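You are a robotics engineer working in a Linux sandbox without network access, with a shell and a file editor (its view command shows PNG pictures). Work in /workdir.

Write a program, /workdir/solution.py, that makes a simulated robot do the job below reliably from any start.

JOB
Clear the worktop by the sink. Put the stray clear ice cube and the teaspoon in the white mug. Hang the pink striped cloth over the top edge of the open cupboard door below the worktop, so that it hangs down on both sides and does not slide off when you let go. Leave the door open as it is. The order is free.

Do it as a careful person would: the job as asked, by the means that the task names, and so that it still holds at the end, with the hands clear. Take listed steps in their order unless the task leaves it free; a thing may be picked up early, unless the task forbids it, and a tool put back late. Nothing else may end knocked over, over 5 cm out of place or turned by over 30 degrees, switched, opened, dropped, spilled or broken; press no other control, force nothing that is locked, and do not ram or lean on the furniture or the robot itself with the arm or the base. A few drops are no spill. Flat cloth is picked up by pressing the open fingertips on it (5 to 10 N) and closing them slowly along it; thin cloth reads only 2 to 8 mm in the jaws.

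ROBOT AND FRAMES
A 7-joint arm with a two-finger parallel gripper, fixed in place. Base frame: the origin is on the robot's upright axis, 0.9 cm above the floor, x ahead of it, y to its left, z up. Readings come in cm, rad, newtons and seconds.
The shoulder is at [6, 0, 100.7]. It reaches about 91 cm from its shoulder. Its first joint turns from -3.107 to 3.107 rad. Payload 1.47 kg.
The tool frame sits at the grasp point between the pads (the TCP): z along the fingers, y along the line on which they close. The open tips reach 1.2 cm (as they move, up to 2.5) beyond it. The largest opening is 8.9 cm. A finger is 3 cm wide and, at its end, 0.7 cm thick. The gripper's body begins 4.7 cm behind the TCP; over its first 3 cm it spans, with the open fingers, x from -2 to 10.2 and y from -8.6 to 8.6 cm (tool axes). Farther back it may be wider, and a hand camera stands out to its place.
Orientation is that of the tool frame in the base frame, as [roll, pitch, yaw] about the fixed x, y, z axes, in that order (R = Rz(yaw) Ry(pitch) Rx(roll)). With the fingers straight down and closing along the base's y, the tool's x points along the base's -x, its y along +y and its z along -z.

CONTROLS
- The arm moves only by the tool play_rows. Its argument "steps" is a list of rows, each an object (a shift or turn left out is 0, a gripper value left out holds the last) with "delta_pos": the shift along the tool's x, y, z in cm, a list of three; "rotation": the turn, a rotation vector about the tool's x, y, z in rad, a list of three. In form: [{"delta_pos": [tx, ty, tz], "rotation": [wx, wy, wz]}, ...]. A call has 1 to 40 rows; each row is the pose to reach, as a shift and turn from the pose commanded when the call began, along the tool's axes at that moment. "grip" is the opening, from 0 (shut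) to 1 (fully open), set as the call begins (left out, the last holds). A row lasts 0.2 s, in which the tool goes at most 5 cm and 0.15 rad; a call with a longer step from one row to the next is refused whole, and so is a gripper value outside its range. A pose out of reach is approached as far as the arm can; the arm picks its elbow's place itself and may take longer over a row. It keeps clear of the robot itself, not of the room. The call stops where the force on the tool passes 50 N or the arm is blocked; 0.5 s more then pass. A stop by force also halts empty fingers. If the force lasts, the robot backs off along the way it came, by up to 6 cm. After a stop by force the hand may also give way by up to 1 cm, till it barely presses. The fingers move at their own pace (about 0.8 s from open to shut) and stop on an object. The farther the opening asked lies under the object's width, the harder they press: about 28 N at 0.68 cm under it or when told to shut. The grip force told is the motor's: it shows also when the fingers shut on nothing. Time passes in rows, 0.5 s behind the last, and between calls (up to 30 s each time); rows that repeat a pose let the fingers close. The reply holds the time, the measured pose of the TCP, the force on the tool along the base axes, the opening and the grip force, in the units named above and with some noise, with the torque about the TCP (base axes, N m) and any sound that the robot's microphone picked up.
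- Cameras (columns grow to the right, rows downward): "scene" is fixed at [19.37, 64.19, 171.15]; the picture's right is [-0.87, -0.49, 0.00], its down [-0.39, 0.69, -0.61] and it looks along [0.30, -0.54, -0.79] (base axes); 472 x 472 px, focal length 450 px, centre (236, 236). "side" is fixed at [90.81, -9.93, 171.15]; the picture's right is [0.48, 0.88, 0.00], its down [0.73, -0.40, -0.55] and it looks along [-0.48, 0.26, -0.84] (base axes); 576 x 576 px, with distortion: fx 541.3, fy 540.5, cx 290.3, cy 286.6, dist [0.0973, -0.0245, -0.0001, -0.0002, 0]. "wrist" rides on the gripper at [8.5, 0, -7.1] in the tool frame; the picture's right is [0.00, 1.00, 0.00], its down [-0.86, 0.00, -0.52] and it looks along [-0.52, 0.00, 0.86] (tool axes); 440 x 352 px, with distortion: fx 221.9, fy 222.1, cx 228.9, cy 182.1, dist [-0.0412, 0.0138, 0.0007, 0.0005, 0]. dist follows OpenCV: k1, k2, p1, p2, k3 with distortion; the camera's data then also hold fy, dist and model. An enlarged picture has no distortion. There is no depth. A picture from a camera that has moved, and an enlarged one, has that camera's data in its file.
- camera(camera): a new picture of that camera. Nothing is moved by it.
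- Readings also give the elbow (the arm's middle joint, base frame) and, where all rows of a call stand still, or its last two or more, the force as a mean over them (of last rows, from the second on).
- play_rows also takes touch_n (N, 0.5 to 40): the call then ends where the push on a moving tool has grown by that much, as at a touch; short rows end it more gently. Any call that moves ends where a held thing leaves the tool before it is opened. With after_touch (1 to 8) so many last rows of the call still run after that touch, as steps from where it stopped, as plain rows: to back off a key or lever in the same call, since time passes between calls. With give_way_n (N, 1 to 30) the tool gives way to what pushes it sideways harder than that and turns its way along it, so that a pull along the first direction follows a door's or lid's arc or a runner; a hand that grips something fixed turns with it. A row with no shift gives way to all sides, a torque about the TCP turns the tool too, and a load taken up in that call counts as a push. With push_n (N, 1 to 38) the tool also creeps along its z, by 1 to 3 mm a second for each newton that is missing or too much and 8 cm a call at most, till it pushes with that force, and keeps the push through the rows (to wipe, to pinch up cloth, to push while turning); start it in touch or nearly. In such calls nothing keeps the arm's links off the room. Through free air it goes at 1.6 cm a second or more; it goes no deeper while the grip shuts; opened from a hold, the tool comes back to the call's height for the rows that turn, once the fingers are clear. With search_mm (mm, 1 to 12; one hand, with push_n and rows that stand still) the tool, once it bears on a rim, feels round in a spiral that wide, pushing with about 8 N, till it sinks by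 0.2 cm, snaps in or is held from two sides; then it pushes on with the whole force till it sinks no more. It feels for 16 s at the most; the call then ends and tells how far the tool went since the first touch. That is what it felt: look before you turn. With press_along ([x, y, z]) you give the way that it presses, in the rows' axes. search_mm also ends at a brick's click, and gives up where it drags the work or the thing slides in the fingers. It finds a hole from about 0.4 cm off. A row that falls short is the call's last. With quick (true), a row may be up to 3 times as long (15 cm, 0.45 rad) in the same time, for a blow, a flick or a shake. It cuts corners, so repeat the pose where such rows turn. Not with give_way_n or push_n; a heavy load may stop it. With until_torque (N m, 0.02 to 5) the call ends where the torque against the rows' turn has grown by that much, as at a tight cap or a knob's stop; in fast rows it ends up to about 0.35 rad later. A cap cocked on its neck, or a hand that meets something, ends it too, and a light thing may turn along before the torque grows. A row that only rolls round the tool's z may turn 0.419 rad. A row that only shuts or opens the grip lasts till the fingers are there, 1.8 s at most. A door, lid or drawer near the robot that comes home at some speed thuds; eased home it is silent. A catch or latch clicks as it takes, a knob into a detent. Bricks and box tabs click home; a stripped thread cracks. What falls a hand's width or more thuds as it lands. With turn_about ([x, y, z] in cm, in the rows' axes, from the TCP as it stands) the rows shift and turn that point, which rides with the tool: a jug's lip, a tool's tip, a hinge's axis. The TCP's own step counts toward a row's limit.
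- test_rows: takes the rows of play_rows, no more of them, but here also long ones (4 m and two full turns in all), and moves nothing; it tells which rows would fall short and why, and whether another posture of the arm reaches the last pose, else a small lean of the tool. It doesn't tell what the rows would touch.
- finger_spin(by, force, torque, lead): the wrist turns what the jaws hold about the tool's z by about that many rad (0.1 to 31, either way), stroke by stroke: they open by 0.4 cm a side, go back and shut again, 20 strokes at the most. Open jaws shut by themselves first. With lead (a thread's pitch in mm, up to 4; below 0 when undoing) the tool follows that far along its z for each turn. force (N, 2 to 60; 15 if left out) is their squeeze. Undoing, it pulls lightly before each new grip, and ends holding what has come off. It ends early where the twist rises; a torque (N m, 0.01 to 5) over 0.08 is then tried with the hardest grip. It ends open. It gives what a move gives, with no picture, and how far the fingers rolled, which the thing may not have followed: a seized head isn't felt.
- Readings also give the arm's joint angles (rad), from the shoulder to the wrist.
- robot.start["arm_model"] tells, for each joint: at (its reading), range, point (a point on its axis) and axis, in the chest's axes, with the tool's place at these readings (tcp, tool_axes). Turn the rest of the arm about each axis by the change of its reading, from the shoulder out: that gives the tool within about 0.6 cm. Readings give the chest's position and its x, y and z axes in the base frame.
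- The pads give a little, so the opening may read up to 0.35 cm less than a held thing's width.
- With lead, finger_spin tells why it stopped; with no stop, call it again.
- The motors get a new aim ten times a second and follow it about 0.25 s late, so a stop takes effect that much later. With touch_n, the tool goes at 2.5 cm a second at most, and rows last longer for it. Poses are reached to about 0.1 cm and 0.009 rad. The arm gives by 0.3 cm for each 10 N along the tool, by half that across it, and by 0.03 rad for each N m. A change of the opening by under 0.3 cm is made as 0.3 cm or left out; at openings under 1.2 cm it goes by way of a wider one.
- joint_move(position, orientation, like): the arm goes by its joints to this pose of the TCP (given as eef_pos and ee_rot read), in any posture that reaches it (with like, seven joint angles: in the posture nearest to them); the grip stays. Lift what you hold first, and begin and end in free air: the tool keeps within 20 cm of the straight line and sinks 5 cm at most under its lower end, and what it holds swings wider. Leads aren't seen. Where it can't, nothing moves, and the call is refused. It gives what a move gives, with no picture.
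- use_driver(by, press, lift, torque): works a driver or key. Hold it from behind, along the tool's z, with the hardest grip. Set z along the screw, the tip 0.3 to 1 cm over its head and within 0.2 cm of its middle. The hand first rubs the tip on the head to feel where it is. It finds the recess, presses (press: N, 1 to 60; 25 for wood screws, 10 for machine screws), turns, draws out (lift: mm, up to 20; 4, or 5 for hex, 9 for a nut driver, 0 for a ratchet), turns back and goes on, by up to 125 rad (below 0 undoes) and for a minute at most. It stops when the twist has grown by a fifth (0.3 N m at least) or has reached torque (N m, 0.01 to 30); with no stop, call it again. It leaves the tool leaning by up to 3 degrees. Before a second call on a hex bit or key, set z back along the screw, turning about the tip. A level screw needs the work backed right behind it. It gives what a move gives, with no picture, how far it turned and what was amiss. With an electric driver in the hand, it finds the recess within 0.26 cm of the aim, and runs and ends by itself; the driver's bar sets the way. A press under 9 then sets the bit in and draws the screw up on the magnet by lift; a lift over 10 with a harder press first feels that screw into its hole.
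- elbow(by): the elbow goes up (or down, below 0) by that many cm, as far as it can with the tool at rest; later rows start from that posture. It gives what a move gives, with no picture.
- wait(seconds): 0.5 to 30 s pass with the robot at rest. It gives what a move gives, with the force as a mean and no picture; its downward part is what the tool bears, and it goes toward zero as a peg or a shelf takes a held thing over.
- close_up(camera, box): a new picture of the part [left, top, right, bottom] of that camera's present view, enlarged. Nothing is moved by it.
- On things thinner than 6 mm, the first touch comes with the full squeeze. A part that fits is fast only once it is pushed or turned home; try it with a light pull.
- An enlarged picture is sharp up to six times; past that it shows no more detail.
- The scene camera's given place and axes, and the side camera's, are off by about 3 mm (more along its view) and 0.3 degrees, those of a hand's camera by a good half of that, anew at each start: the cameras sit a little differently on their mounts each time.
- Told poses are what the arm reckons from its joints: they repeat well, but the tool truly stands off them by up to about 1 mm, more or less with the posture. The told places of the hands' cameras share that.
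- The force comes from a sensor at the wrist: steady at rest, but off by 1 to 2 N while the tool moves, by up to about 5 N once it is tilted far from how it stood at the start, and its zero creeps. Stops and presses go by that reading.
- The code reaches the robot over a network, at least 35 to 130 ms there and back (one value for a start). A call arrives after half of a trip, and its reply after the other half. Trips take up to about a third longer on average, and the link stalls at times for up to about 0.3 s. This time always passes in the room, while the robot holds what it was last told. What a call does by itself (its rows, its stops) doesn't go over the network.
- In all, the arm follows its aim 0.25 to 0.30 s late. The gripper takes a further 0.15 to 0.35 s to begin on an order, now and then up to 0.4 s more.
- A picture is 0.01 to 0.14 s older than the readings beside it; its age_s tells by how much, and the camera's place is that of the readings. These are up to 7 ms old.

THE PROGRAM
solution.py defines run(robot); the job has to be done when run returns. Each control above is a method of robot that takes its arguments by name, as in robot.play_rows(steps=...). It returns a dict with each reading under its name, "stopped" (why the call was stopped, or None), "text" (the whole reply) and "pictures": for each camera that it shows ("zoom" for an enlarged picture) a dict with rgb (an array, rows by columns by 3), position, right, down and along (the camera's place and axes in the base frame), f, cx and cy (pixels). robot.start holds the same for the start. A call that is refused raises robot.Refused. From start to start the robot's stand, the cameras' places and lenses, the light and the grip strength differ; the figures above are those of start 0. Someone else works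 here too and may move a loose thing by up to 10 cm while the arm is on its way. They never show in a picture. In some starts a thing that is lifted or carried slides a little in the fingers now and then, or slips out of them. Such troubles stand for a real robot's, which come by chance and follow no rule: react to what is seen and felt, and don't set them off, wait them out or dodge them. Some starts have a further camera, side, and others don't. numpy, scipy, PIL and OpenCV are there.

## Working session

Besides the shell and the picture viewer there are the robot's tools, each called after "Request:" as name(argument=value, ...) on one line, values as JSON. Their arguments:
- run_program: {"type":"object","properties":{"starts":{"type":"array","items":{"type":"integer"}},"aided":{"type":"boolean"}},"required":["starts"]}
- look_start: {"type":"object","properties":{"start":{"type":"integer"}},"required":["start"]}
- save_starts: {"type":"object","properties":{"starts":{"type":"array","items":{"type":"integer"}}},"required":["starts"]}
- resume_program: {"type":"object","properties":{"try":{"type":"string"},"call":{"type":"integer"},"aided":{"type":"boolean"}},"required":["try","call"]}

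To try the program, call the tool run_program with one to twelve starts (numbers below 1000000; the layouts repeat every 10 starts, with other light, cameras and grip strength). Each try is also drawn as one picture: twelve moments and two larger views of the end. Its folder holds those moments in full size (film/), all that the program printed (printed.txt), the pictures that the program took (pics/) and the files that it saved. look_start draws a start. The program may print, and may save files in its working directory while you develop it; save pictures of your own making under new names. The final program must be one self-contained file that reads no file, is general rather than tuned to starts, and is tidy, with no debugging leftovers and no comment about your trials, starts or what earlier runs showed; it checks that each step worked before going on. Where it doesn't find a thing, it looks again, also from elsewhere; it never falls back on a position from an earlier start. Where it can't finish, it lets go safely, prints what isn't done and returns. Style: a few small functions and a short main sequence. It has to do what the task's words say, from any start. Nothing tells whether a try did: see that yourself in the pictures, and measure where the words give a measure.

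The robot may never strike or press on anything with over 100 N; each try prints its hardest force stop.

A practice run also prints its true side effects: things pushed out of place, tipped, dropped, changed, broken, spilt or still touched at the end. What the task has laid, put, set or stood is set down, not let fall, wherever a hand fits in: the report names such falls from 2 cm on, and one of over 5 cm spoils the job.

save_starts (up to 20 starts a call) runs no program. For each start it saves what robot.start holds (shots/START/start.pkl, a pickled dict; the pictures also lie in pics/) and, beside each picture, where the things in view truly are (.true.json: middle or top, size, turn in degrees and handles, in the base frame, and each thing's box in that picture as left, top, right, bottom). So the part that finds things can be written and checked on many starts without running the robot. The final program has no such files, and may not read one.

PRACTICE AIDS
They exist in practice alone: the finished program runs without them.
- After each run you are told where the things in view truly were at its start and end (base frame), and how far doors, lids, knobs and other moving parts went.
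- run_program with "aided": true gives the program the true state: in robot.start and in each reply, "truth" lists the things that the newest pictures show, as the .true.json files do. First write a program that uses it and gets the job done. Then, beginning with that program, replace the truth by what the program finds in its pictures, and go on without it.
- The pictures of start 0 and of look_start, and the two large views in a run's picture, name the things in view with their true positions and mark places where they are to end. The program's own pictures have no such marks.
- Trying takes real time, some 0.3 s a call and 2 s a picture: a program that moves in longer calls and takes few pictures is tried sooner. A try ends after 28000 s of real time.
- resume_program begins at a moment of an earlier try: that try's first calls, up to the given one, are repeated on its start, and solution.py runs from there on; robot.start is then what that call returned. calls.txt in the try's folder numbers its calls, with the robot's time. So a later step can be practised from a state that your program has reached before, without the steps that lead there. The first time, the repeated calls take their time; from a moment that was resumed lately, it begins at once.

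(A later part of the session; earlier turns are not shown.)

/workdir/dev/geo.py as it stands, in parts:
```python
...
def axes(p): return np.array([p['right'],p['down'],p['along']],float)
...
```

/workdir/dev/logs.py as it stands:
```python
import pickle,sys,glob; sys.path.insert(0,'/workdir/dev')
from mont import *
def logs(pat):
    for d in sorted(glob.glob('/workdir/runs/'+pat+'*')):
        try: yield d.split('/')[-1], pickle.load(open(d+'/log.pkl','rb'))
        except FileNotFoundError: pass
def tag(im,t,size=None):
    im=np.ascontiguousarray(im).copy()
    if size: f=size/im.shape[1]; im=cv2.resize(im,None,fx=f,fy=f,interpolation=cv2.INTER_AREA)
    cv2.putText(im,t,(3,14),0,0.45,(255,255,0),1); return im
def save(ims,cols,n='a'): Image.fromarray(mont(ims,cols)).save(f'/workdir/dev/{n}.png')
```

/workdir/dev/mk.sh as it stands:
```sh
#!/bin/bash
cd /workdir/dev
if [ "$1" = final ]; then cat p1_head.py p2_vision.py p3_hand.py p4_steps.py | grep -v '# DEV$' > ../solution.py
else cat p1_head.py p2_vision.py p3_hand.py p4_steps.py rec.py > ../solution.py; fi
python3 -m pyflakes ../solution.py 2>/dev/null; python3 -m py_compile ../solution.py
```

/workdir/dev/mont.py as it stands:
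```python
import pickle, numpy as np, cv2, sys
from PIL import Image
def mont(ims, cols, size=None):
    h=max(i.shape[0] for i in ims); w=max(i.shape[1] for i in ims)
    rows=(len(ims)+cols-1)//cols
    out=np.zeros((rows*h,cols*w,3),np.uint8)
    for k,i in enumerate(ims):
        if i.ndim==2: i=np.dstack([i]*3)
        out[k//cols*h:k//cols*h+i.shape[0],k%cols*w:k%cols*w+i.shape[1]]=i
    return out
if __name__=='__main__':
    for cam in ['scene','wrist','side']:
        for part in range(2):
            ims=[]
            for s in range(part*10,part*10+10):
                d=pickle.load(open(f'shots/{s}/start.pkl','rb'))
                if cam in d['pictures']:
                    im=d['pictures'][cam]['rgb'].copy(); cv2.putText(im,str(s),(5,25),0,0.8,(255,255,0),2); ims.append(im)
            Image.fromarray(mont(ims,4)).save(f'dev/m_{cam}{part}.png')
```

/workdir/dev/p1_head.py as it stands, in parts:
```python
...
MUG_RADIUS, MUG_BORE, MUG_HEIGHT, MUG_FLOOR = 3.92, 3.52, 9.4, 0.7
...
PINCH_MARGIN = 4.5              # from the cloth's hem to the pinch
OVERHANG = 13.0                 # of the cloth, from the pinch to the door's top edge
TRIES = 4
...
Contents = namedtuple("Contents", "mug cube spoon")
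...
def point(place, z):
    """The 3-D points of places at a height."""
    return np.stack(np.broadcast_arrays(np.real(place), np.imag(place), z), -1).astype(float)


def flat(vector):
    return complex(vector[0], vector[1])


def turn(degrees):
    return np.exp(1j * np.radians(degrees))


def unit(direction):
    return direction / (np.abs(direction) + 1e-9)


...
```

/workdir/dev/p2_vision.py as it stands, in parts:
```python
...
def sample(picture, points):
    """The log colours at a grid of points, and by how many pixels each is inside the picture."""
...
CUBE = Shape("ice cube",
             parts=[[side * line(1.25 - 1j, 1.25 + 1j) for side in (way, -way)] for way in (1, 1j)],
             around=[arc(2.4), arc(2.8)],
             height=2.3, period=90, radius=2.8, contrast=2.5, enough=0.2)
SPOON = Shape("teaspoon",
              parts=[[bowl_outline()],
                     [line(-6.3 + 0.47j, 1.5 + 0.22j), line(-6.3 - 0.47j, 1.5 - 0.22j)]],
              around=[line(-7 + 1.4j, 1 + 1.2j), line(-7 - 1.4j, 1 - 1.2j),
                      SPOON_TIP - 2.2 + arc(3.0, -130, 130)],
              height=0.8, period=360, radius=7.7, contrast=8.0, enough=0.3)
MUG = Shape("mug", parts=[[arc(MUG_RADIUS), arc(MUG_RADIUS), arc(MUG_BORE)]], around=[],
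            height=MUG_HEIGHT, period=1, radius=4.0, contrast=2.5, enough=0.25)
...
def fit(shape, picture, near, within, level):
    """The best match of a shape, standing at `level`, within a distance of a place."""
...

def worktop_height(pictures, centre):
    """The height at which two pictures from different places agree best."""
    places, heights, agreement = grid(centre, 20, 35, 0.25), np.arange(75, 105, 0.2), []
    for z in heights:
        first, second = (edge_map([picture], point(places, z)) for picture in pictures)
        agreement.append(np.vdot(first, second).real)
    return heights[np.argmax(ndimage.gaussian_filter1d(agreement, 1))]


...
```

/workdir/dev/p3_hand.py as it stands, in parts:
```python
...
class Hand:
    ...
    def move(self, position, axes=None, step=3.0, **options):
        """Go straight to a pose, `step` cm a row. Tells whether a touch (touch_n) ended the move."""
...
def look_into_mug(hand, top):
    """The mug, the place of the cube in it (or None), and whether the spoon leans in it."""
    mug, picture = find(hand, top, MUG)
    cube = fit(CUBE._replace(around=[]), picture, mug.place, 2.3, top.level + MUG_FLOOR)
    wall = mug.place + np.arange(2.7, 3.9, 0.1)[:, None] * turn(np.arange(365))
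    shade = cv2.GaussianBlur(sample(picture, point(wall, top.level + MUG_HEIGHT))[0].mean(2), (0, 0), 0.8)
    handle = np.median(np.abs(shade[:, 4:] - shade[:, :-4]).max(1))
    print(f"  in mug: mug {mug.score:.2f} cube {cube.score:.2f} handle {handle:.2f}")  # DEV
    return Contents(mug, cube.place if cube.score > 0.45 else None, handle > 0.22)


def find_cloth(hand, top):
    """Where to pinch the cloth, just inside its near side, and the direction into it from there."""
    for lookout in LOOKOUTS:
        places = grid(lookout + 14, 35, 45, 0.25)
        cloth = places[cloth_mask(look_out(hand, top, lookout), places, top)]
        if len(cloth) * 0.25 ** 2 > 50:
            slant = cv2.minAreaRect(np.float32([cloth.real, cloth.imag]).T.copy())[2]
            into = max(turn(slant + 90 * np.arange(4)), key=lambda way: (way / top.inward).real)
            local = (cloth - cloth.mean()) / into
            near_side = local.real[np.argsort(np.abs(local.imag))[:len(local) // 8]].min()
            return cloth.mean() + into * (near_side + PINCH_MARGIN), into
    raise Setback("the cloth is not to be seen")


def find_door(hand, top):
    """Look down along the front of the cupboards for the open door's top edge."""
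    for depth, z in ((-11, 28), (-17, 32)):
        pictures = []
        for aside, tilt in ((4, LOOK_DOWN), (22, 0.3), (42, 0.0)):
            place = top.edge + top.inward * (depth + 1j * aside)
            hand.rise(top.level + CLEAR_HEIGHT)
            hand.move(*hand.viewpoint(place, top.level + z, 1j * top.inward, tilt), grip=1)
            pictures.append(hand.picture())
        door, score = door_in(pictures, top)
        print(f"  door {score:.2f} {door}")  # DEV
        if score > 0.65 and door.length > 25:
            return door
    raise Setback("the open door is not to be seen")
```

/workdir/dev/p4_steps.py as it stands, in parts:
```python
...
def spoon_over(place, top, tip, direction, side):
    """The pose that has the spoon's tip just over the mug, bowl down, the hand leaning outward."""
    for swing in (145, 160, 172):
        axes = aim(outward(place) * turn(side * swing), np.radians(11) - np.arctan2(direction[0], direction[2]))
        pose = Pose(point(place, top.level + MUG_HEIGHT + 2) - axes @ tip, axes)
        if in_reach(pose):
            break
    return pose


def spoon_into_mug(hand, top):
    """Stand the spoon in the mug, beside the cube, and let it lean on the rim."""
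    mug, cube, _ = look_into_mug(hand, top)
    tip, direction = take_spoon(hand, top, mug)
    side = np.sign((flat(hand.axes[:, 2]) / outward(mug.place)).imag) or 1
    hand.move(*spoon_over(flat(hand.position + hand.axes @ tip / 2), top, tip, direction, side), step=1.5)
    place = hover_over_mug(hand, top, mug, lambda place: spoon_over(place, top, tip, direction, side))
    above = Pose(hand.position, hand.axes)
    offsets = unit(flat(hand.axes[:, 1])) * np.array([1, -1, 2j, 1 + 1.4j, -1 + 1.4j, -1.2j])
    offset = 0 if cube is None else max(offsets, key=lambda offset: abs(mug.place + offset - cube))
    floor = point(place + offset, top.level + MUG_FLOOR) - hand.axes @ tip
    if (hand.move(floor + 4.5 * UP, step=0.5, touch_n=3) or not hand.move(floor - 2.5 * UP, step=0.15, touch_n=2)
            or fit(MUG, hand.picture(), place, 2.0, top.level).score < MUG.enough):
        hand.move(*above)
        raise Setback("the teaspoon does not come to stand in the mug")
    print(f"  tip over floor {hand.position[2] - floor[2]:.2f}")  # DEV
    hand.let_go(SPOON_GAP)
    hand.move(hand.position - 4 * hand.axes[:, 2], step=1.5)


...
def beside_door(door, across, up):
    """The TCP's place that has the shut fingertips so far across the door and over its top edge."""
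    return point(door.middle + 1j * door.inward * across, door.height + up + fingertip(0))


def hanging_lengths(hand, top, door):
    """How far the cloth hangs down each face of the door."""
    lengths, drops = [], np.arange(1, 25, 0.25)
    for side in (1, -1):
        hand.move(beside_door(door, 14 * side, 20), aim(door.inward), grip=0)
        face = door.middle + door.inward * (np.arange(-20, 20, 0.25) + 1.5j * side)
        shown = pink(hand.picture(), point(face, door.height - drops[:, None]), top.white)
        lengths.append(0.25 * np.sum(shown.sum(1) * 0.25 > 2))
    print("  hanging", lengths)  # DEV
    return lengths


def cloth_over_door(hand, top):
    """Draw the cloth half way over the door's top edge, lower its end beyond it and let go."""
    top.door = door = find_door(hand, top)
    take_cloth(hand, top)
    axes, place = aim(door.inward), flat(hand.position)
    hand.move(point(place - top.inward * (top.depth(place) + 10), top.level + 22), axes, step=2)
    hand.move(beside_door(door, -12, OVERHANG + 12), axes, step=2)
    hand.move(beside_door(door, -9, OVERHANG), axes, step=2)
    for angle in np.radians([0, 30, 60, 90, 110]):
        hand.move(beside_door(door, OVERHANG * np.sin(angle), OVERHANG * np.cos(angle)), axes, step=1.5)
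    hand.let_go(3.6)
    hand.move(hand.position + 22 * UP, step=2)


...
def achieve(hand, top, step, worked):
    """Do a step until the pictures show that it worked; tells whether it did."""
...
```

View /workdir/dev/a.png

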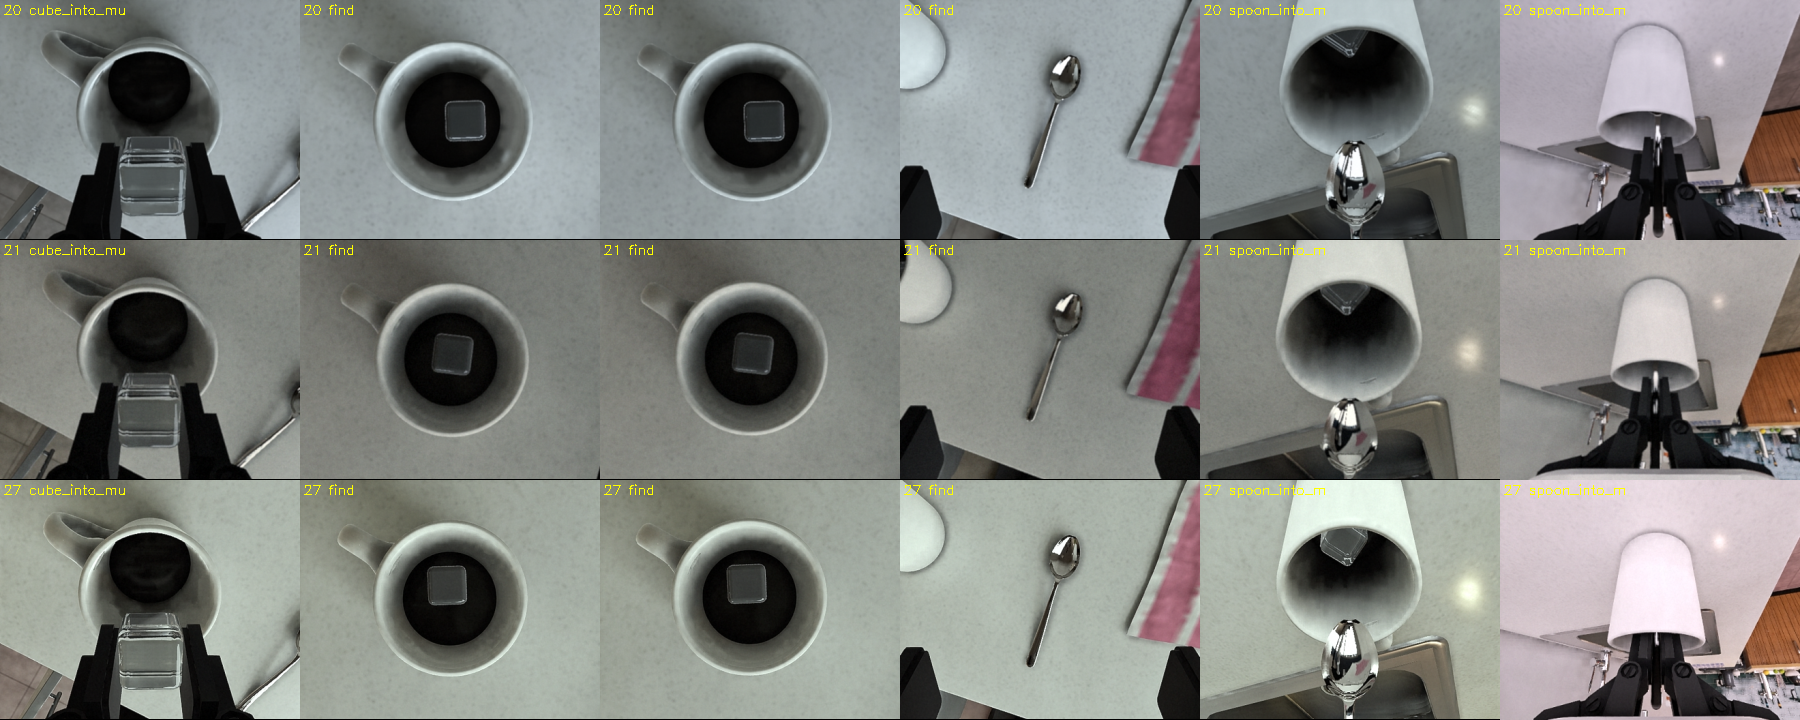

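```bash
cd /workdir; cat > dev/t.py <<'EOF'
import sys,time; sys.path.insert(0,'dev')
from logs import *
exec(open('dev/p1_head.py').read()+open('dev/p2_vision.py').read())
def true(T,shape):
    t=T[shape.name]; c=flat(t['centre'])
    return (c-1.9*turn(t['yaw']) if shape is MUG else c), t['yaw']
def handle_over_rim(picture,mug,level):
    ring=mug.place+np.arange(2.8,4.8,0.1)[:,None]*turn(np.arange(360))
    g=cv2.GaussianBlur(sample(picture,point(ring,level+MUG_HEIGHT))[0].mean(2),(0,0),0.8)
    e=ndimage.maximum_filter1d(np.abs(g-np.roll(g,4,1)),21,mode='wrap')
    return np.percentile(e,25,axis=0).max()
for pre in ('005','007'):
  for n,L in logs(pre):
    z0=L[1]['truth']['mug']['foot_top_z'][0]
    out=n[-2:]
    for e in L:
        m,_=true(e['truth'],MUG)
        if e['who'] in('inmug','inmug2') or ('look_closely' in e['who'] and abs(flat(e['pic']['position'])-m)<3):
            mug=fit(MUG,e['pic'],m,3,z0)
            c=fit(CUBE._replace(around=[]),e['pic'],mug.place,2.3,z0+MUG_FLOOR)
            out+=' | %s%s cube %.2f h %.2f'%('C'*int(abs(true(e['truth'],CUBE)[0]-m)<3),'S'*int(abs(true(e['truth'],SPOON)[0]-m)<3),c.score,handle_over_rim(e['pic'],mug,z0))
    print(out)
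EOF
python3 dev/t.py
```

```text
t1 | C cube 0.67 h 0.08
t2 | C cube 0.65 h 0.06 | CS cube 0.54 h 0.37
t3 | C cube 0.63 h 0.07 | CS cube 0.57 h 0.59
t5 | C cube 0.66 h 0.06 | CS cube 0.60 h 0.73
t6 | C cube 0.66 h 0.06 | CS cube 0.41 h 0.51
t7 | C cube 0.59 h 0.06
t8 | C cube 0.71 h 0.06 | CS cube 0.57 h 0.59
t9 | C cube 0.68 h 0.05 | CS cube 0.62 h 0.22
20 |  cube 0.25 h 0.06 | C cube 0.74 h 0.05 | C cube 0.73 h 0.05 | CS cube 0.68 h 0.44
21 |  cube 0.16 h 0.05 | C cube 0.65 h 0.05 | C cube 0.63 h 0.07 | CS cube 0.56 h 0.50
27 |  cube 0.16 h 0.05 | C cube 0.62 h 0.05 | C cube 0.63 h 0.05 | CS cube 0.55 h 0.35
```

```bash
cd /workdir; python3 - <<'EOF'
def sub(p,a,b):
    s=open(p).read(); assert a in s,(p,a); open(p,'w').write(s.replace(a,b))
s=open('dev/p3_hand.py').read()
a=s.index("    wall = mug.place"); b=s.index("def find_cloth")
s=s[:a]+'''    handle = crossing_rim(picture, mug, top.level)
    print(f"  in mug: mug {mug.score:.2f} cube {cube.score:.2f} handle {handle:.2f}")  # DEV
    return Contents(mug, cube.place if cube.score > 0.42 else None, handle > 0.14)


'''+s[b:]
open('dev/p3_hand.py','w').write(s)
sub('dev/p2_vision.py','def worktop_height(','''def crossing_rim(picture, mug, level):
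    """The contrast of the clearest stripe that runs from inside the mug out over its rim."""
    rings = mug.place + np.arange(2.8, 4.8, 0.1)[:, None] * turn(np.arange(360))
    shade = cv2.GaussianBlur(sample(picture, point(rings, level + MUG_HEIGHT))[0].mean(2), (0, 0), 0.8)
    steps = ndimage.maximum_filter1d(np.abs(shade - np.roll(shade, 4, 1)), 21, mode="wrap")
    return np.percentile(steps, 25, axis=0).max()


def worktop_height(''')
sub('dev/p1_head.py','OVERHANG = 13.0                 # of the cloth, from the pinch to the door\'s top edge','''CROSSING = 14.5                 # height of the pinch at which the near corners clear the door
OVERHANG = 8.5                  # from the pinch to the door's top edge, for equal halves''')
sub('dev/p4_steps.py','''    hand.move(beside_door(door, -12, OVERHANG + 12), axes, step=2)
    hand.move(beside_door(door, -9, OVERHANG), axes, step=2)
    for angle in np.radians([0, 30, 60, 90, 110]):
''','''    for across, up in ((-12, 22), (-9, CROSSING), (4, CROSSING)):
        hand.move(beside_door(door, across, up), axes, step=2)
    for angle in np.radians([30, 60, 90, 120]):
''')
sub('dev/p4_steps.py','np.radians(11) - np.arctan2','np.radians(18) - np.arctan2')
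sub('dev/p4_steps.py','''unit(flat(hand.axes[:, 1])) * np.array([1, -1, 2j, 1 + 1.4j, -1 + 1.4j, -1.2j])
    offset = 0 if cube is None else''','''2.3 * unit(flat(hand.axes[:, 0])) * turn(np.array([0, -35, 35]))
    offset = offsets[0] if cube is None else''')
sub('dev/p4_steps.py','''print("  hanging", lengths)''','''print("  hanging", *lengths)''')
sub('dev/p3_hand.py','''print(f"  door {score:.2f} {door}")''','''print(f"  door {score:.2f} drop {top.level - door.height:.1f} length {door.length}")''')
EOF
dev/mk.sh
```

```text
(no output)
```

Request:
run_program(starts=[30,31,32,33,34,35,36,37,38,39], aided=true)

```text
start 30: the program ran to its end; ended at 186 s after 91 calls; force stops 0; side effects: none; picture: runs/010_start30/film.png
truly, at the start (base frame, cm): ice cube middle [71.4, 14.1, 91.4], turned -4.0 degrees; mug middle [62.8, 32.6, 94.9], turned 86.0 degrees; teaspoon middle [59.4, 15.0, 90.8], turned -4.0 degrees; bar cloth middle [72.5, -10.1, 90.2], its own corners [[58.2, 6.8, 90.4], [55.7, -23.3, 90.3], [85.9, -26.4, 90.3], [88.4, 3.8, 90.2]], 100% lying open
truly, at the end (base frame, cm): ice cube middle [62.7, 30.4, 92.1], turned 30.0 degrees; mug middle [63.2, 31.7, 94.9], turned 93.0 degrees; teaspoon middle [64.8, 30.5, 96.8], turned -106.0 degrees; bar cloth middle [29.1, 37.7, 67.0], its own corners [[45.2, 34.8, 66.4], [18.2, 41.4, 57.5], [17.3, 39.5, 59.4], [28.0, 28.7, 60.4]], 21% lying open
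truly, parts that move: right sink unit sink cupboard door turns from 0 (shut) to 94 (open) degrees: 80.5 at the start, 80.5 to 80.5 on the way, 80.5 at the end
  hover 0.39 0.10
  in mug: mug 0.70 cube 0.73 handle 0.05
  in mug: mug 0.71 cube 0.72 handle 0.06
  hover 0.37 0.62
  tip over floor -0.28
  in mug: mug 0.66 cube 0.75 handle 0.37
  door 0.90 drop 17.5 length 37.5
  hanging 17.5 24.0
All three steps are done.

start 31: the program ran to its end; ended at 277 s after 152 calls; force stops 0; side effects: none; picture: runs/010_start31/film.png
truly, at the start (base frame, cm): ice cube middle [67.4, 17.3, 92.8], turned -1.0 degrees; mug middle [57.6, 35.2, 96.3], turned 89.0 degrees; teaspoon middle [55.4, 17.4, 92.3], turned -1.0 degrees; bar cloth middle [70.1, -6.8, 91.6], its own corners [[54.7, 9.2, 91.8], [54.2, -21.1, 91.7], [84.5, -22.2, 91.7], [85.1, 8.1, 91.6]], 100% lying open
truly, at the end (base frame, cm): ice cube middle [57.6, 33.9, 93.5], turned 31.0 degrees; mug middle [56.8, 35.1, 96.3], turned 89.0 degrees; teaspoon middle [56.9, 34.4, 98.0], turned -129.0 degrees; bar cloth middle [24.5, 35.4, 68.0], its own corners [[40.6, 35.5, 62.0], [10.7, 37.5, 61.3], [16.1, 34.9, 59.2], [29.7, 31.0, 59.7]], 20% lying open
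truly, parts that move: top sink unit drawer slides from 0 (shut) to 475 (open) mm: 0 at the start, 0 to 0 on the way, 0 at the end; second sink unit drawer slides from 0 (shut) to 475 (open) mm: 0 at the start, 0 to 0 on the way, 0 at the end; right sink unit sink cupboard door turns from 0 (shut) to 94 (open) degrees: 86.6 at the start, 86.6 to 86.6 on the way, 86.6 at the end
  hover 0.44 0.07
  in mug: mug 0.71 cube 0.71 handle 0.05
  in mug: mug 0.73 cube 0.70 handle 0.05
  hover 0.44 0.25
  tip over floor 0.01
  in mug: mug 0.68 cube 0.58 handle 0.88
  door 0.91 drop 17.2 length 38.75
  hanging 0.0 24.0
  door 0.91 drop 17.5 length 39.0
Setback: the cloth is not to be seen
  hanging 0.0 24.0
  door 0.91 drop 17.5 length 38.75
Setback: the cloth is not to be seen
  hanging 0.0 24.0
  door 0.90 drop 17.8 length 39.0
Setback: the cloth is not to be seen
  hanging 0.0 24.0
Not done: the cloth does not hang over the door

start 32: the program ran to its end; ended at 183 s after 91 calls; force stops 0; side effects: none; picture: runs/010_start32/film.png
truly, at the start (base frame, cm): ice cube middle [71.5, 11.3, 92.2], turned -4.0 degrees; mug middle [62.6, 29.6, 95.6], turned 86.0 degrees; teaspoon middle [59.5, 12.0, 91.6], turned -4.0 degrees; bar cloth middle [72.9, -13.0, 91.0], its own corners [[58.4, 3.8, 91.1], [56.2, -26.4, 91.0], [86.5, -29.1, 91.0], [88.6, 1.1, 91.0]], 100% lying open
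truly, at the end (base frame, cm): ice cube middle [62.7, 28.2, 92.9], turned 25.0 degrees; mug middle [62.0, 29.6, 95.6], turned 86.0 degrees; teaspoon middle [61.7, 29.3, 97.5], turned -126.0 degrees; bar cloth middle [29.7, 32.2, 67.0], its own corners [[45.6, 31.1, 60.3], [16.4, 35.3, 60.3], [21.3, 28.9, 59.2], [39.2, 28.9, 58.5]], 18% lying open
truly, parts that move: top sink unit drawer slides from 0 (shut) to 475 (open) mm: 0 at the start, 0 to 0 on the way, 0 at the end; second sink unit drawer slides from 0 (shut) to 475 (open) mm: 0 at the start, 0 to 0 on the way, 0 at the end; right sink unit sink cupboard door turns from 0 (shut) to 94 (open) degrees: 85.1 at the start, 85.1 to 85.1 on the way, 85.1 at the end
  hover 0.41 0.18
  in mug: mug 0.66 cube 0.63 handle 0.06
  in mug: mug 0.66 cube 0.66 handle 0.06
  hover 0.41 0.25
  tip over floor -0.08
  in mug: mug 0.66 cube 0.60 handle 0.51
  door 0.90 drop 17.5 length 38.25
  hanging 20.25 24.0
All three steps are done.

start 33: the program ran to its end; ended at 186 s after 91 calls; force stops 0; side effects: none; picture: runs/010_start33/film.png
truly, at the start (base frame, cm): ice cube middle [68.5, 20.6, 92.3], turned 3.0 degrees; mug middle [57.7, 37.9, 95.7], turned 93.0 degrees; teaspoon middle [56.5, 20.0, 91.7], turned 3.0 degrees; bar cloth middle [72.5, -3.4, 91.1], its own corners [[56.2, 11.8, 91.2], [57.4, -18.5, 91.1], [87.8, -17.9, 91.2], [86.6, 12.4, 91.1]], 100% lying open
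truly, at the end (base frame, cm): ice cube middle [57.8, 36.6, 93.0], turned 31.0 degrees; mug middle [56.9, 37.8, 95.7], turned 90.0 degrees; teaspoon middle [57.0, 37.2, 97.5], turned -130.0 degrees; bar cloth middle [24.4, 38.6, 66.7], its own corners [[40.0, 38.0, 57.8], [10.4, 41.1, 57.8], [10.1, 38.8, 61.2], [39.1, 35.1, 61.0]], 18% lying open
truly, parts that move: right sink unit sink cupboard door turns from 0 (shut) to 94 (open) degrees: 81.2 at the start, 81.2 to 81.2 on the way, 81.2 at the end
  hover 0.44 0.16
  in mug: mug 0.74 cube 0.65 handle 0.05
  in mug: mug 0.73 cube 0.66 handle 0.05
  hover 0.42 0.46
  tip over floor 0.07
  in mug: mug 0.67 cube 0.61 handle 0.90
  door 0.84 drop 18.0 length 38.25
  hanging 16.75 15.25
All three steps are done.

start 34: the program ran to its end; ended at 188 s after 91 calls; force stops 0; side effects: none; picture: runs/010_start34/film.png
truly, at the start (base frame, cm): ice cube middle [67.1, 9.7, 92.7], turned -5.0 degrees; mug middle [58.6, 28.3, 96.1], turned 85.0 degrees; teaspoon middle [55.2, 10.7, 92.1], turned -5.0 degrees; bar cloth middle [68.0, -14.6, 91.4], its own corners [[53.8, 2.5, 91.6], [51.1, -27.6, 91.5], [81.3, -30.9, 91.5], [84.0, -0.8, 91.4]], 100% lying open
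truly, at the end (base frame, cm): ice cube middle [58.6, 26.8, 93.4], turned 24.0 degrees; mug middle [58.0, 28.2, 96.1], turned 83.0 degrees; teaspoon middle [57.8, 27.8, 97.9], turned -134.0 degrees; bar cloth middle [25.3, 29.5, 67.7], its own corners [[40.9, 29.7, 60.8], [11.5, 33.1, 63.9], [23.4, 27.8, 58.7], [34.2, 27.0, 58.9]], 15% lying open
truly, parts that move: top sink unit drawer slides from 0 (shut) to 475 (open) mm: 0 at the start, 0 to 0 on the way, 0 at the end; right sink unit sink cupboard door turns from 0 (shut) to 94 (open) degrees: 90 at the start, 90 to 90 on the way, 90 at the end
  hover 0.39 0.11
  in mug: mug 0.66 cube 0.66 handle 0.04
  in mug: mug 0.68 cube 0.66 handle 0.05
  hover 0.39 0.53
  tip over floor 0.15
  in mug: mug 0.59 cube 0.56 handle 0.37
  door 0.93 drop 18.2 length 38.0
  hanging 20.25 23.5
All three steps are done.

start 35: the program ran to its end; ended at 282 s after 152 calls; force stops 0; side effects: none; picture: runs/010_start35/film.png
truly, at the start (base frame, cm): ice cube middle [68.9, 18.3, 91.8], turned 5.0 degrees; mug middle [57.4, 35.1, 95.3], turned 95.0 degrees; teaspoon middle [57.0, 17.2, 91.2], turned 5.0 degrees; bar cloth middle [73.9, -5.5, 90.6], its own corners [[57.1, 9.0, 90.8], [59.5, -21.2, 90.7], [89.8, -19.3, 90.7], [87.4, 10.8, 90.6]], 100% lying open
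truly, at the end (base frame, cm): ice cube middle [57.7, 33.6, 92.5], turned 29.0 degrees; mug middle [56.7, 35.1, 95.3], turned 92.0 degrees; teaspoon middle [56.7, 34.8, 97.1], turned -129.0 degrees; bar cloth middle [24.6, 31.9, 66.3], its own corners [[39.9, 33.5, 56.8], [10.2, 32.3, 57.0], [10.1, 29.6, 60.8], [39.8, 30.4, 61.0]], 19% lying open
truly, parts that move: top sink unit drawer slides from 0 (shut) to 475 (open) mm: 0 at the start, 0 to 0 on the way, 0 at the end; second sink unit drawer slides from 0 (shut) to 475 (open) mm: 0 at the start, 0 to 0 on the way, 0 at the end; right sink unit sink cupboard door turns from 0 (shut) to 94 (open) degrees: 87.6 at the start, 87.6 to 87.6 on the way, 87.6 at the end
  hover 0.40 0.28
  in mug: mug 0.64 cube 0.59 handle 0.04
  in mug: mug 0.64 cube 0.60 handle 0.06
  hover 0.38 0.25
  tip over floor -0.06
  in mug: mug 0.59 cube 0.54 handle 0.50
  door 0.91 drop 17.8 length 38.75
  hanging 0.0 18.0
  door 0.92 drop 16.2 length 37.25
Setback: the cloth is not to be seen
  hanging 0.75 18.25
  door 0.90 drop 16.2 length 37.25
Setback: the cloth is not to be seen
  hanging 1.0 18.75
  door 0.90 drop 16.2 length 37.25
Setback: the cloth is not to be seen
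  hanging 1.0 18.75
Not done: the cloth does not hang over the door

start 36: the program ran to its end; ended at 185 s after 91 calls; force stops 0; side effects: none; picture: runs/010_start36/film.png
truly, at the start (base frame, cm): ice cube middle [72.1, 12.0, 92.4], turned -5.0 degrees; mug middle [63.8, 30.7, 95.9], turned 85.0 degrees; teaspoon middle [60.1, 13.1, 91.9], turned -5.0 degrees; bar cloth middle [72.8, -12.2, 91.2], its own corners [[58.7, 5.0, 91.4], [55.8, -25.1, 91.3], [85.9, -28.7, 91.3], [88.9, 1.4, 91.2]], 100% lying open
truly, at the end (base frame, cm): ice cube middle [64.2, 29.6, 93.1], turned 25.0 degrees; mug middle [63.6, 30.6, 95.9], turned 85.0 degrees; teaspoon middle [63.7, 29.7, 97.6], turned -120.0 degrees; bar cloth middle [28.4, 31.6, 68.3], its own corners [[43.8, 32.0, 72.3], [18.2, 33.0, 58.8], [16.9, 31.0, 60.3], [28.2, 24.9, 60.2]], 22% lying open
truly, parts that move: right sink unit sink cupboard door turns from 0 (shut) to 94 (open) degrees: 92.3 at the start, 92.3 to 92.3 on the way, 92.3 at the end
  hover 0.42 0.05
  in mug: mug 0.67 cube 0.66 handle 0.05
  in mug: mug 0.68 cube 0.68 handle 0.05
  hover 0.40 0.65
  tip over floor 0.13
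  in mug: mug 0.64 cube 0.54 handle 0.73
  door 0.90 drop 18.0 length 38.0
  hanging 20.5 24.0
All three steps are done.

start 37: the program ran to its end; ended at 281 s after 152 calls; force stops 0; side effects: none; picture: runs/010_start37/film.png
truly, at the start (base frame, cm): ice cube middle [65.9, 15.9, 91.4], turned 0.0 degrees; mug middle [55.9, 33.7, 94.9], turned 90.0 degrees; teaspoon middle [53.9, 15.9, 90.9], turned 0.0 degrees; bar cloth middle [68.9, -8.2, 90.2], its own corners [[53.3, 7.6, 90.4], [53.2, -22.6, 90.3], [83.6, -23.3, 90.3], [83.7, 6.9, 90.2]], 100% lying open
truly, at the end (base frame, cm): ice cube middle [55.7, 32.1, 92.1], turned 29.0 degrees; mug middle [55.2, 33.6, 94.9], turned 87.0 degrees; teaspoon middle [54.7, 33.3, 96.8], turned -122.0 degrees; bar cloth middle [23.6, 33.2, 66.4], its own corners [[37.2, 33.6, 58.3], [18.1, 34.3, 58.3], [16.9, 31.7, 58.6], [35.3, 29.8, 58.5]], 25% lying open
truly, parts that move: top sink unit drawer slides from 0 (shut) to 475 (open) mm: 0 at the start, 0 to 0 on the way, 0 at the end; second sink unit drawer slides from 0 (shut) to 475 (open) mm: 0 at the start, 0 to 0 on the way, 0 at the end; right sink unit sink cupboard door turns from 0 (shut) to 94 (open) degrees: 87.5 at the start, 87.5 to 87.5 on the way, 87.5 at the end
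  hover 0.47 0.11
  in mug: mug 0.71 cube 0.69 handle 0.06
  in mug: mug 0.70 cube 0.69 handle 0.05
  hover 0.45 0.68
  tip over floor 0.11
  in mug: mug 0.67 cube 0.62 handle 0.52
  door 0.88 drop 17.8 length 38.75
  hanging 0.0 24.0
  door 0.92 drop 17.8 length 38.75
Setback: the cloth is not to be seen
  hanging 0.0 24.0
  door 0.92 drop 17.8 length 38.75
Setback: the cloth is not to be seen
  hanging 0.0 24.0
  door 0.93 drop 17.8 length 38.75
Setback: the cloth is not to be seen
  hanging 0.0 24.0
Not done: the cloth does not hang over the door

start 38: the program ran to its end; ended at 187 s after 91 calls; force stops 0; side effects: none; picture: runs/010_start38/film.png
truly, at the start (base frame, cm): ice cube middle [65.3, 20.1, 92.3], turned 4.0 degrees; mug middle [54.1, 37.2, 95.7], turned 94.0 degrees; teaspoon middle [53.3, 19.3, 91.7], turned 4.0 degrees; bar cloth middle [69.8, -3.7, 91.0], its own corners [[53.2, 11.0, 91.2], [55.0, -19.2, 91.1], [85.4, -17.9, 91.1], [83.6, 12.3, 91.0]], 100% lying open
truly, at the end (base frame, cm): ice cube middle [53.9, 36.0, 93.0], turned 33.0 degrees; mug middle [53.2, 37.2, 95.7], turned 91.0 degrees; teaspoon middle [53.3, 36.6, 97.5], turned -130.0 degrees; bar cloth middle [20.1, 34.7, 66.8], its own corners [[35.8, 36.0, 58.2], [7.4, 35.5, 57.1], [11.8, 33.2, 62.2], [33.8, 32.5, 60.3]], 22% lying open
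truly, parts that move: top sink unit drawer slides from 0 (shut) to 475 (open) mm: 0 at the start, 0 to 0 on the way, 0 at the end; second sink unit drawer slides from 0 (shut) to 475 (open) mm: 0 at the start, 0 to 0 on the way, 0 at the end; right sink unit sink cupboard door turns from 0 (shut) to 94 (open) degrees: 87.7 at the start, 87.7 to 87.7 on the way, 87.7 at the end
  hover 0.41 0.11
  in mug: mug 0.66 cube 0.73 handle 0.05
  in mug: mug 0.65 cube 0.75 handle 0.06
  hover 0.41 0.51
  tip over floor 0.16
  in mug: mug 0.62 cube 0.57 handle 0.94
  door 0.88 drop 17.5 length 38.75
  hanging 24.0 24.0
All three steps are done.

start 39: the program ran to its end; ended at 304 s after 139 calls; force stops 0; side effects: none; picture: runs/010_start39/film.png
truly, at the start (base frame, cm): ice cube middle [70.0, 11.4, 91.6], turned -7.0 degrees; mug middle [62.2, 30.2, 95.1], turned 83.0 degrees; teaspoon middle [58.1, 12.8, 91.0], turned -7.0 degrees; bar cloth middle [69.9, -12.9, 90.4], its own corners [[56.4, 4.7, 90.6], [52.5, -25.3, 90.4], [82.6, -29.8, 90.5], [86.5, 0.2, 90.4]], 100% lying open
truly, at the end (base frame, cm): ice cube middle [62.6, 29.1, 92.3], turned 24.0 degrees; mug middle [61.5, 30.2, 95.1], turned 79.0 degrees; teaspoon middle [61.3, 30.8, 97.3], turned -131.0 degrees; bar cloth middle [30.0, 36.6, 66.5], its own corners [[45.3, 33.6, 60.7], [16.8, 42.6, 62.1], [24.8, 37.2, 56.8], [37.3, 32.1, 57.2]], 15% lying open
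truly, parts that move: top sink unit drawer slides from 0 (shut) to 475 (open) mm: 0 at the start, 0 to 0 on the way, 0 at the end; second sink unit drawer slides from 0 (shut) to 475 (open) mm: 0 at the start, 0 to 0 on the way, 0 at the end; right sink unit sink cupboard door turns from 0 (shut) to 94 (open) degrees: 79.9 at the start, 79.9 to 79.9 on the way, 79.9 at the end
  hover 0.32 0.10
  in mug: mug 0.66 cube 0.71 handle 0.04
  in mug: mug 0.65 cube 0.69 handle 0.06
Setback: the jaws are empty
  in mug: mug 0.65 cube 0.69 handle 0.07
  in mug: mug 0.64 cube 0.70 handle 0.07
  hover 0.46 0.43
  tip over floor 0.22
  in mug: mug 0.63 cube 0.67 handle 0.36
  door 0.86 drop 17.8 length 38.25
  hanging 16.5 24.0
All three steps are done.
```

```bash
cd /workdir; cat > dev/tr.sh <<'EOF'
#!/bin/bash
# tr.sh run from to
sed -n "$2,$3p" /workdir/runs/$1/trace.txt | sed -e 's/ j=\[[^]]*\]//' -e 's/<achieve[^ ]*//' -e "s/, ('bar[^)]*)//; s/the force on the tool.*//; s/<spoon_into_mug//; s/<cube_into_mug//; s/enlarged<close_up<//; s/ \[\]$//; s/np.float64//" -e 's/\(\.[0-9][0-9]\)[0-9]\{4,\}/\1/' | cut -c1-${4:-220}
EOF
chmod +x dev/tr.sh; dev/tr.sh 010_start39 37 78 | grep -v withdraw; echo; dev/tr.sh 010_start38 44 52; cat > dev/t.py <<'EOF'
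import sys,time; sys.path.insert(0,'dev')
from logs import *
ims=[]
for n,L in logs('010'):
    if n[-2:] in ('31','35','37','33'):
        ims+=[tag(e['pic']['rgb'],n[-2:]) for e in L if 'hanging' in e['who']][:2]
        ims+=[tag(e['pic']['rgb'],n[-2:]) for e in L if e['who'].startswith('picture<spoon_into')][:1]
        ims+=[tag(e['pic']['rgb'],n[-2:]) for e in L if 'hover_over_mug<spoon' in e['who']][:1]
save(ims,4)
EOF
python3 dev/t.py
```

```text
pic 14 look_closely<find<take_spoon [('ice', [62.4, 28.7, 92.3], 27.0, 0), ('mug', [62.0, 30.1, 95.1], 83.0, 0), ('tea', [58.1, 12.8, 91.0], -7.0, 0)]
63.7 move<touch_down<take_spoon {'grip': 0.29} p=[55.03, 13.06, 109.21] r=[3.131, -0.832, -0.098] w=2.6 F=[-0.7, 0.4, -0.1] 
70.3 move<touch_down<take_spoon {'touch_n': 4} p=[55.12, 13.11, 94.61] r=[-3.136, -0.838, -0.105] w=2.6 F=[-0.6, 0.2, 0.2] 
73.5 move<touch_down<take_spoon {'touch_n': 3} p=[55.18, 12.98, 93.13] r=[-3.138, -0.84, -0.106] w=2.6 F=[-0.3, 0.2, 0.7] stopped in row 13: 
74.9 grip<hold<take_spoon {'grip': 0.0} p=[55.16, 13.07, 93.12] r=[-3.138, -0.838, -0.106] w=0.78 F=[-0.6, 0.4, 0.0] 
77.4 move<take_spoon {} p=[55.09, 13.05, 105.54] r=[-3.135, -0.845, -0.11] w=0.78 F=[-0.6, 0.4, -0.2] 
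81.6 move {} p=[60.35, 13.51, 111.02] r=[-3.006, 0.321, -2.056] w=0.0 F=[-0.5, 0.1, -0.5] stopped in row 18: the held thing left the tool; the commanded pose is now the measured one
87.2 move<look_closely<find<look_into_mug<spoon_is_in {'grip': 1} p=[58.56, 26.73, 109.95] r=[3.138, -0.539, 0.47] w=8.83 F=[-0.8, -0.4, 0.0] 
pic 15 look_closely<find<look_into_mug [('ice', [62.4, 28.7, 92.3], 27.0, 0), ('mug', [62.0, 30.1, 95.1], 83.0, 0), ('tea', [71.2, 22.8, 91.1], -150.0, 176)]
93.5 move<look_closely<find<look_into_mug {'grip': 1} p=[58.58, 26.55, 110.08] r=[-3.14, -0.545, 0.459] w=8.83 F=[-0.4, -0.3, -0.1] 
pic 16 look_closely<find<look_into_mug [('ice', [62.4, 28.7, 92.3], 27.0, 0), ('mug', [62.0, 30.1, 95.1], 83.0, 0), ('tea', [71.2, 22.8, 91.1], -150.0, 176)]
96.4 move<look_closely<find<take_spoon {'grip': 1} p=[54.73, 11.89, 109.98] r=[3.14, -0.541, 0.246] w=8.83 F=[-0.4, 0.1, -0.1] 
pic 17 look_closely<find<take_spoon [('ice', [62.4, 28.7, 92.3], 27.0, 0), ('mug', [62.0, 30.1, 95.1], 83.0, 0), ('tea', [71.2, 22.8, 91.1], -150.0, 176)]
100.4 move<look_out<survey<find<take_spoon {'grip': 1} p=[48.35, 12.0, 131.59] r=[-3.138, -0.543, -0.004] w=8.83 F=[-0.4, 0.0, -0.1] 
pic 18 picture<look_out<survey<find<take_spoon [('ice', [62.4, 28.7, 92.3], 27.0, 0), ('mug', [62.0, 30.1, 95.1], 83.0, 0), ('tea', [71.2, 22.8, 91.1], -150.0, 176)]
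pic 19 enlarged<survey<find<take_spoon [('ice', [62.4, 28.7, 92.3], 27.0, 0), ('mug', [62.0, 30.1, 95.1], 83.0, 0), ('tea', [71.2, 22.8, 91.1], -150.0, 176)]
pic 20 enlarged<survey<find<take_spoon [('ice', [62.4, 28.7, 92.3], 27.0, 0), ('mug', [62.0, 30.1, 95.1], 83.0, 0), ('tea', [71.2, 22.8, 91.1], -150.0, 176)]
pic 21 enlarged<survey<find<take_spoon [('ice', [62.4, 28.7, 92.3], 27.0, 0), ('mug', [62.0, 30.1, 95.1], 83.0, 0), ('tea', [71.2, 22.8, 91.1], -150.0, 176)]
pic 22 enlarged<survey<find<take_spoon [('ice', [62.4, 28.7, 92.3], 27.0, 0), ('mug', [62.0, 30.1, 95.1], 83.0, 0), ('tea', [71.2, 22.8, 91.1], -150.0, 176)]
pic 23 enlarged<survey<find<take_spoon [('ice', [62.4, 28.7, 92.3], 27.0, 0), ('mug', [62.0, 30.1, 95.1], 83.0, 0), ('tea', [71.2, 22.8, 91.1], -150.0, 176)]
pic 24 enlarged<survey<find<take_spoon [('ice', [62.4, 28.7, 92.3], 27.0, 0), ('mug', [62.0, 30.1, 95.1], 83.0, 0), ('tea', [71.2, 22.8, 91.1], -150.0, 176)]
109.6 move<look_closely<find<take_spoon {'grip': 1} p=[67.53, 21.55, 109.98] r=[3.133, -0.548, 0.338] w=8.83 F=[-0.4, 0.0, 0.0] 
pic 25 look_closely<find<take_spoon [('ice', [62.4, 28.7, 92.3], 27.0, 0), ('mug', [62.0, 30.1, 95.1], 83.0, 0), ('tea', [71.2, 22.8, 91.1], -150.0, 176)]
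113.3 move<touch_down<relay_spoon<take_spoon {'grip': 0.29} p=[73.17, 23.88, 109.23] r=[-3.137, -0.522, 0.493] w=2.6 F=[-0.7, -0.2, -0.1] 
119.8 move<touch_down<relay_spoon<take_spoon {'touch_n': 4} p=[73.21, 23.87, 94.76] r=[-3.136, -0.522, 0.483] w=2.6 F=[-0.5, -0.2, 0.0] 
123.0 move<touch_down<relay_spoon<take_spoon {'touch_n': 3} p=[73.26, 23.84, 93.31] r=[-3.136, -0.524, 0.483] w=2.6 F=[-0.6, -0.5, 0.7] stopped in row 13: 
124.3 grip<hold<relay_spoon<take_spoon {'grip': 0.0} p=[73.25, 23.84, 93.31] r=[-3.136, -0.522, 0.484] w=0.87 F=[-0.4, -0.3, 0.2] 
126.7 move<rise<put_back<relay_spoon<take_spoon {} p=[73.16, 23.89, 105.74] r=[3.136, -0.522, 0.489] w=0.87 F=[-0.3, -0.4, -0.4] 
129.8 move<put_back<relay_spoon<take_spoon {} p=[61.23, 15.13, 105.67] r=[3.138, -0.526, 1.89] w=0.87 F=[0.1, -1.1, -0.4] 
134.9 move<put_back<relay_spoon<take_spoon {'touch_n': 4} p=[61.34, 15.13, 94.76] r=[3.138, -0.526, 1.888] w=0.87 F=[0.0, -0.8, -0.6] 
137.5 move<put_back<relay_spoon<take_spoon {'touch_n': 2} p=[61.33, 15.15, 93.36] r=[-3.133, -0.518, 1.883] w=0.87 F=[-0.1, -0.6, -0.6] 
138.8 grip<let_go<put_back<relay_spoon<take_spoon {'grip': 0.32} p=[61.33, 15.15, 93.36] r=[-3.133, -0.518, 1.883] w=2.85 F=[0.0, -0.6, -0.3] 
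140.7 move<rise<look_closely<find<take_spoon {} p=[61.3, 15.11, 109.38] r=[-3.133, -0.518, 1.882] w=2.85 F=[-0.1, -0.6, -0.4] 
144.1 move<look_closely<find<take_spoon {'grip': 1} p=[58.57, 12.17, 110.04] r=[-3.14, -0.552, 0.222] w=8.87 F=[-0.4, -0.1, 0.0] 
pic 26 look_closely<find<take_spoon [('ice', [62.4, 28.7, 92.3], 27.0, 0), ('mug', [62.0, 30.1, 95.1], 83.0, 0), ('tea', [62.0, 13.1, 91.1], -71.0, 176)]
149.2 move<touch_down<relay_spoon<take_spoon {'grip': 0.29} p=[61.22, 15.17, 108.89] r=[3.131, 0.0, -1.202] w=2.6 F=[-0.2, -0.3, 0.1] 
155.7 move<touch_down<relay_spoon<take_spoon {'touch_n': 4} p=[61.37, 15.2, 94.32] r=[-3.138, 0.005, -1.202] w=2.6 F=[-0.1, -0.2, 0.0] 
158.8 move<touch_down<relay_spoon<take_spoon {'touch_n': 3} p=[61.36, 15.21, 92.87] r=[-3.138, 0.005, -1.202] w=2.6 F=[-0.2, -0.2, 1.0] stopped in row 13: 
160.3 grip<hold<relay_spoon<take_spoon {'grip': 0.0} p=[61.36, 15.2, 92.87] r=[-3.138, 0.005, -1.202] w=0.81 F=[0.0, -0.2, 0.2] 
162.8 move<rise<put_back<relay_spoon<take_spoon {} p=[61.37, 15.23, 105.26] r=[-3.138, 0.005, -1.202] w=0.81 F=[-0.1, -0.3, -0.3] 

86.6 move<hover_over_mug {} p=[54.11, 36.71, 112.27] r=[3.14, 0.423, -1.892] w=0.76 F=[-0.3, -0.2, 0.0] 
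pic 15 hover_over_mug [('ice', [54.6, 36.0, 93.0], 37.0, 0), ('mug', [53.9, 37.1, 95.7], 94.0, 0), ('tea', [54.5, 37.8, 108.8], -109.0, 73)]
90.0 move {'touch_n': 3} p=[52.4, 35.16, 106.05] r=[-3.142, 0.423, -1.894] w=0.73 F=[-0.1, -0.4, -0.2] 
96.9 move {'touch_n': 2} p=[52.39, 35.27, 101.76] r=[-3.142, 0.423, -1.892] w=0.73 F=[-0.1, -0.3, 1.0] stopped in row 32: 
pic 16 picture [('ice', [54.6, 36.0, 93.0], 37.0, 0), ('mug', [53.9, 37.1, 95.7], 94.0, 0), ('tea', [52.8, 36.3, 98.3], -109.0, 73)]
98.4 grip<let_go {'grip': 0.29} p=[52.42, 35.25, 101.76] r=[-3.142, 0.423, -1.894] w=2.6 F=[0.7, -0.9, 0.4] 
99.6 move {} p=[51.8, 33.74, 105.45] r=[-3.142, 0.423, -1.892] w=2.63 F=[-0.1, -0.5, 0.0] 
100.5 move<rise<<lambda><withdraw {} p=[51.9, 33.73, 109.94] r=[3.14, 0.421, -1.894] w=2.63 F=[-0.1, -0.1, -0.2] 
103.5 unwind<<lambda><withdraw {} p=[48.42, 12.01, 131.55] r=[-3.138, -0.544, 0.0] w=2.63 F=[-0.1, -0.4, 0.2] 
```

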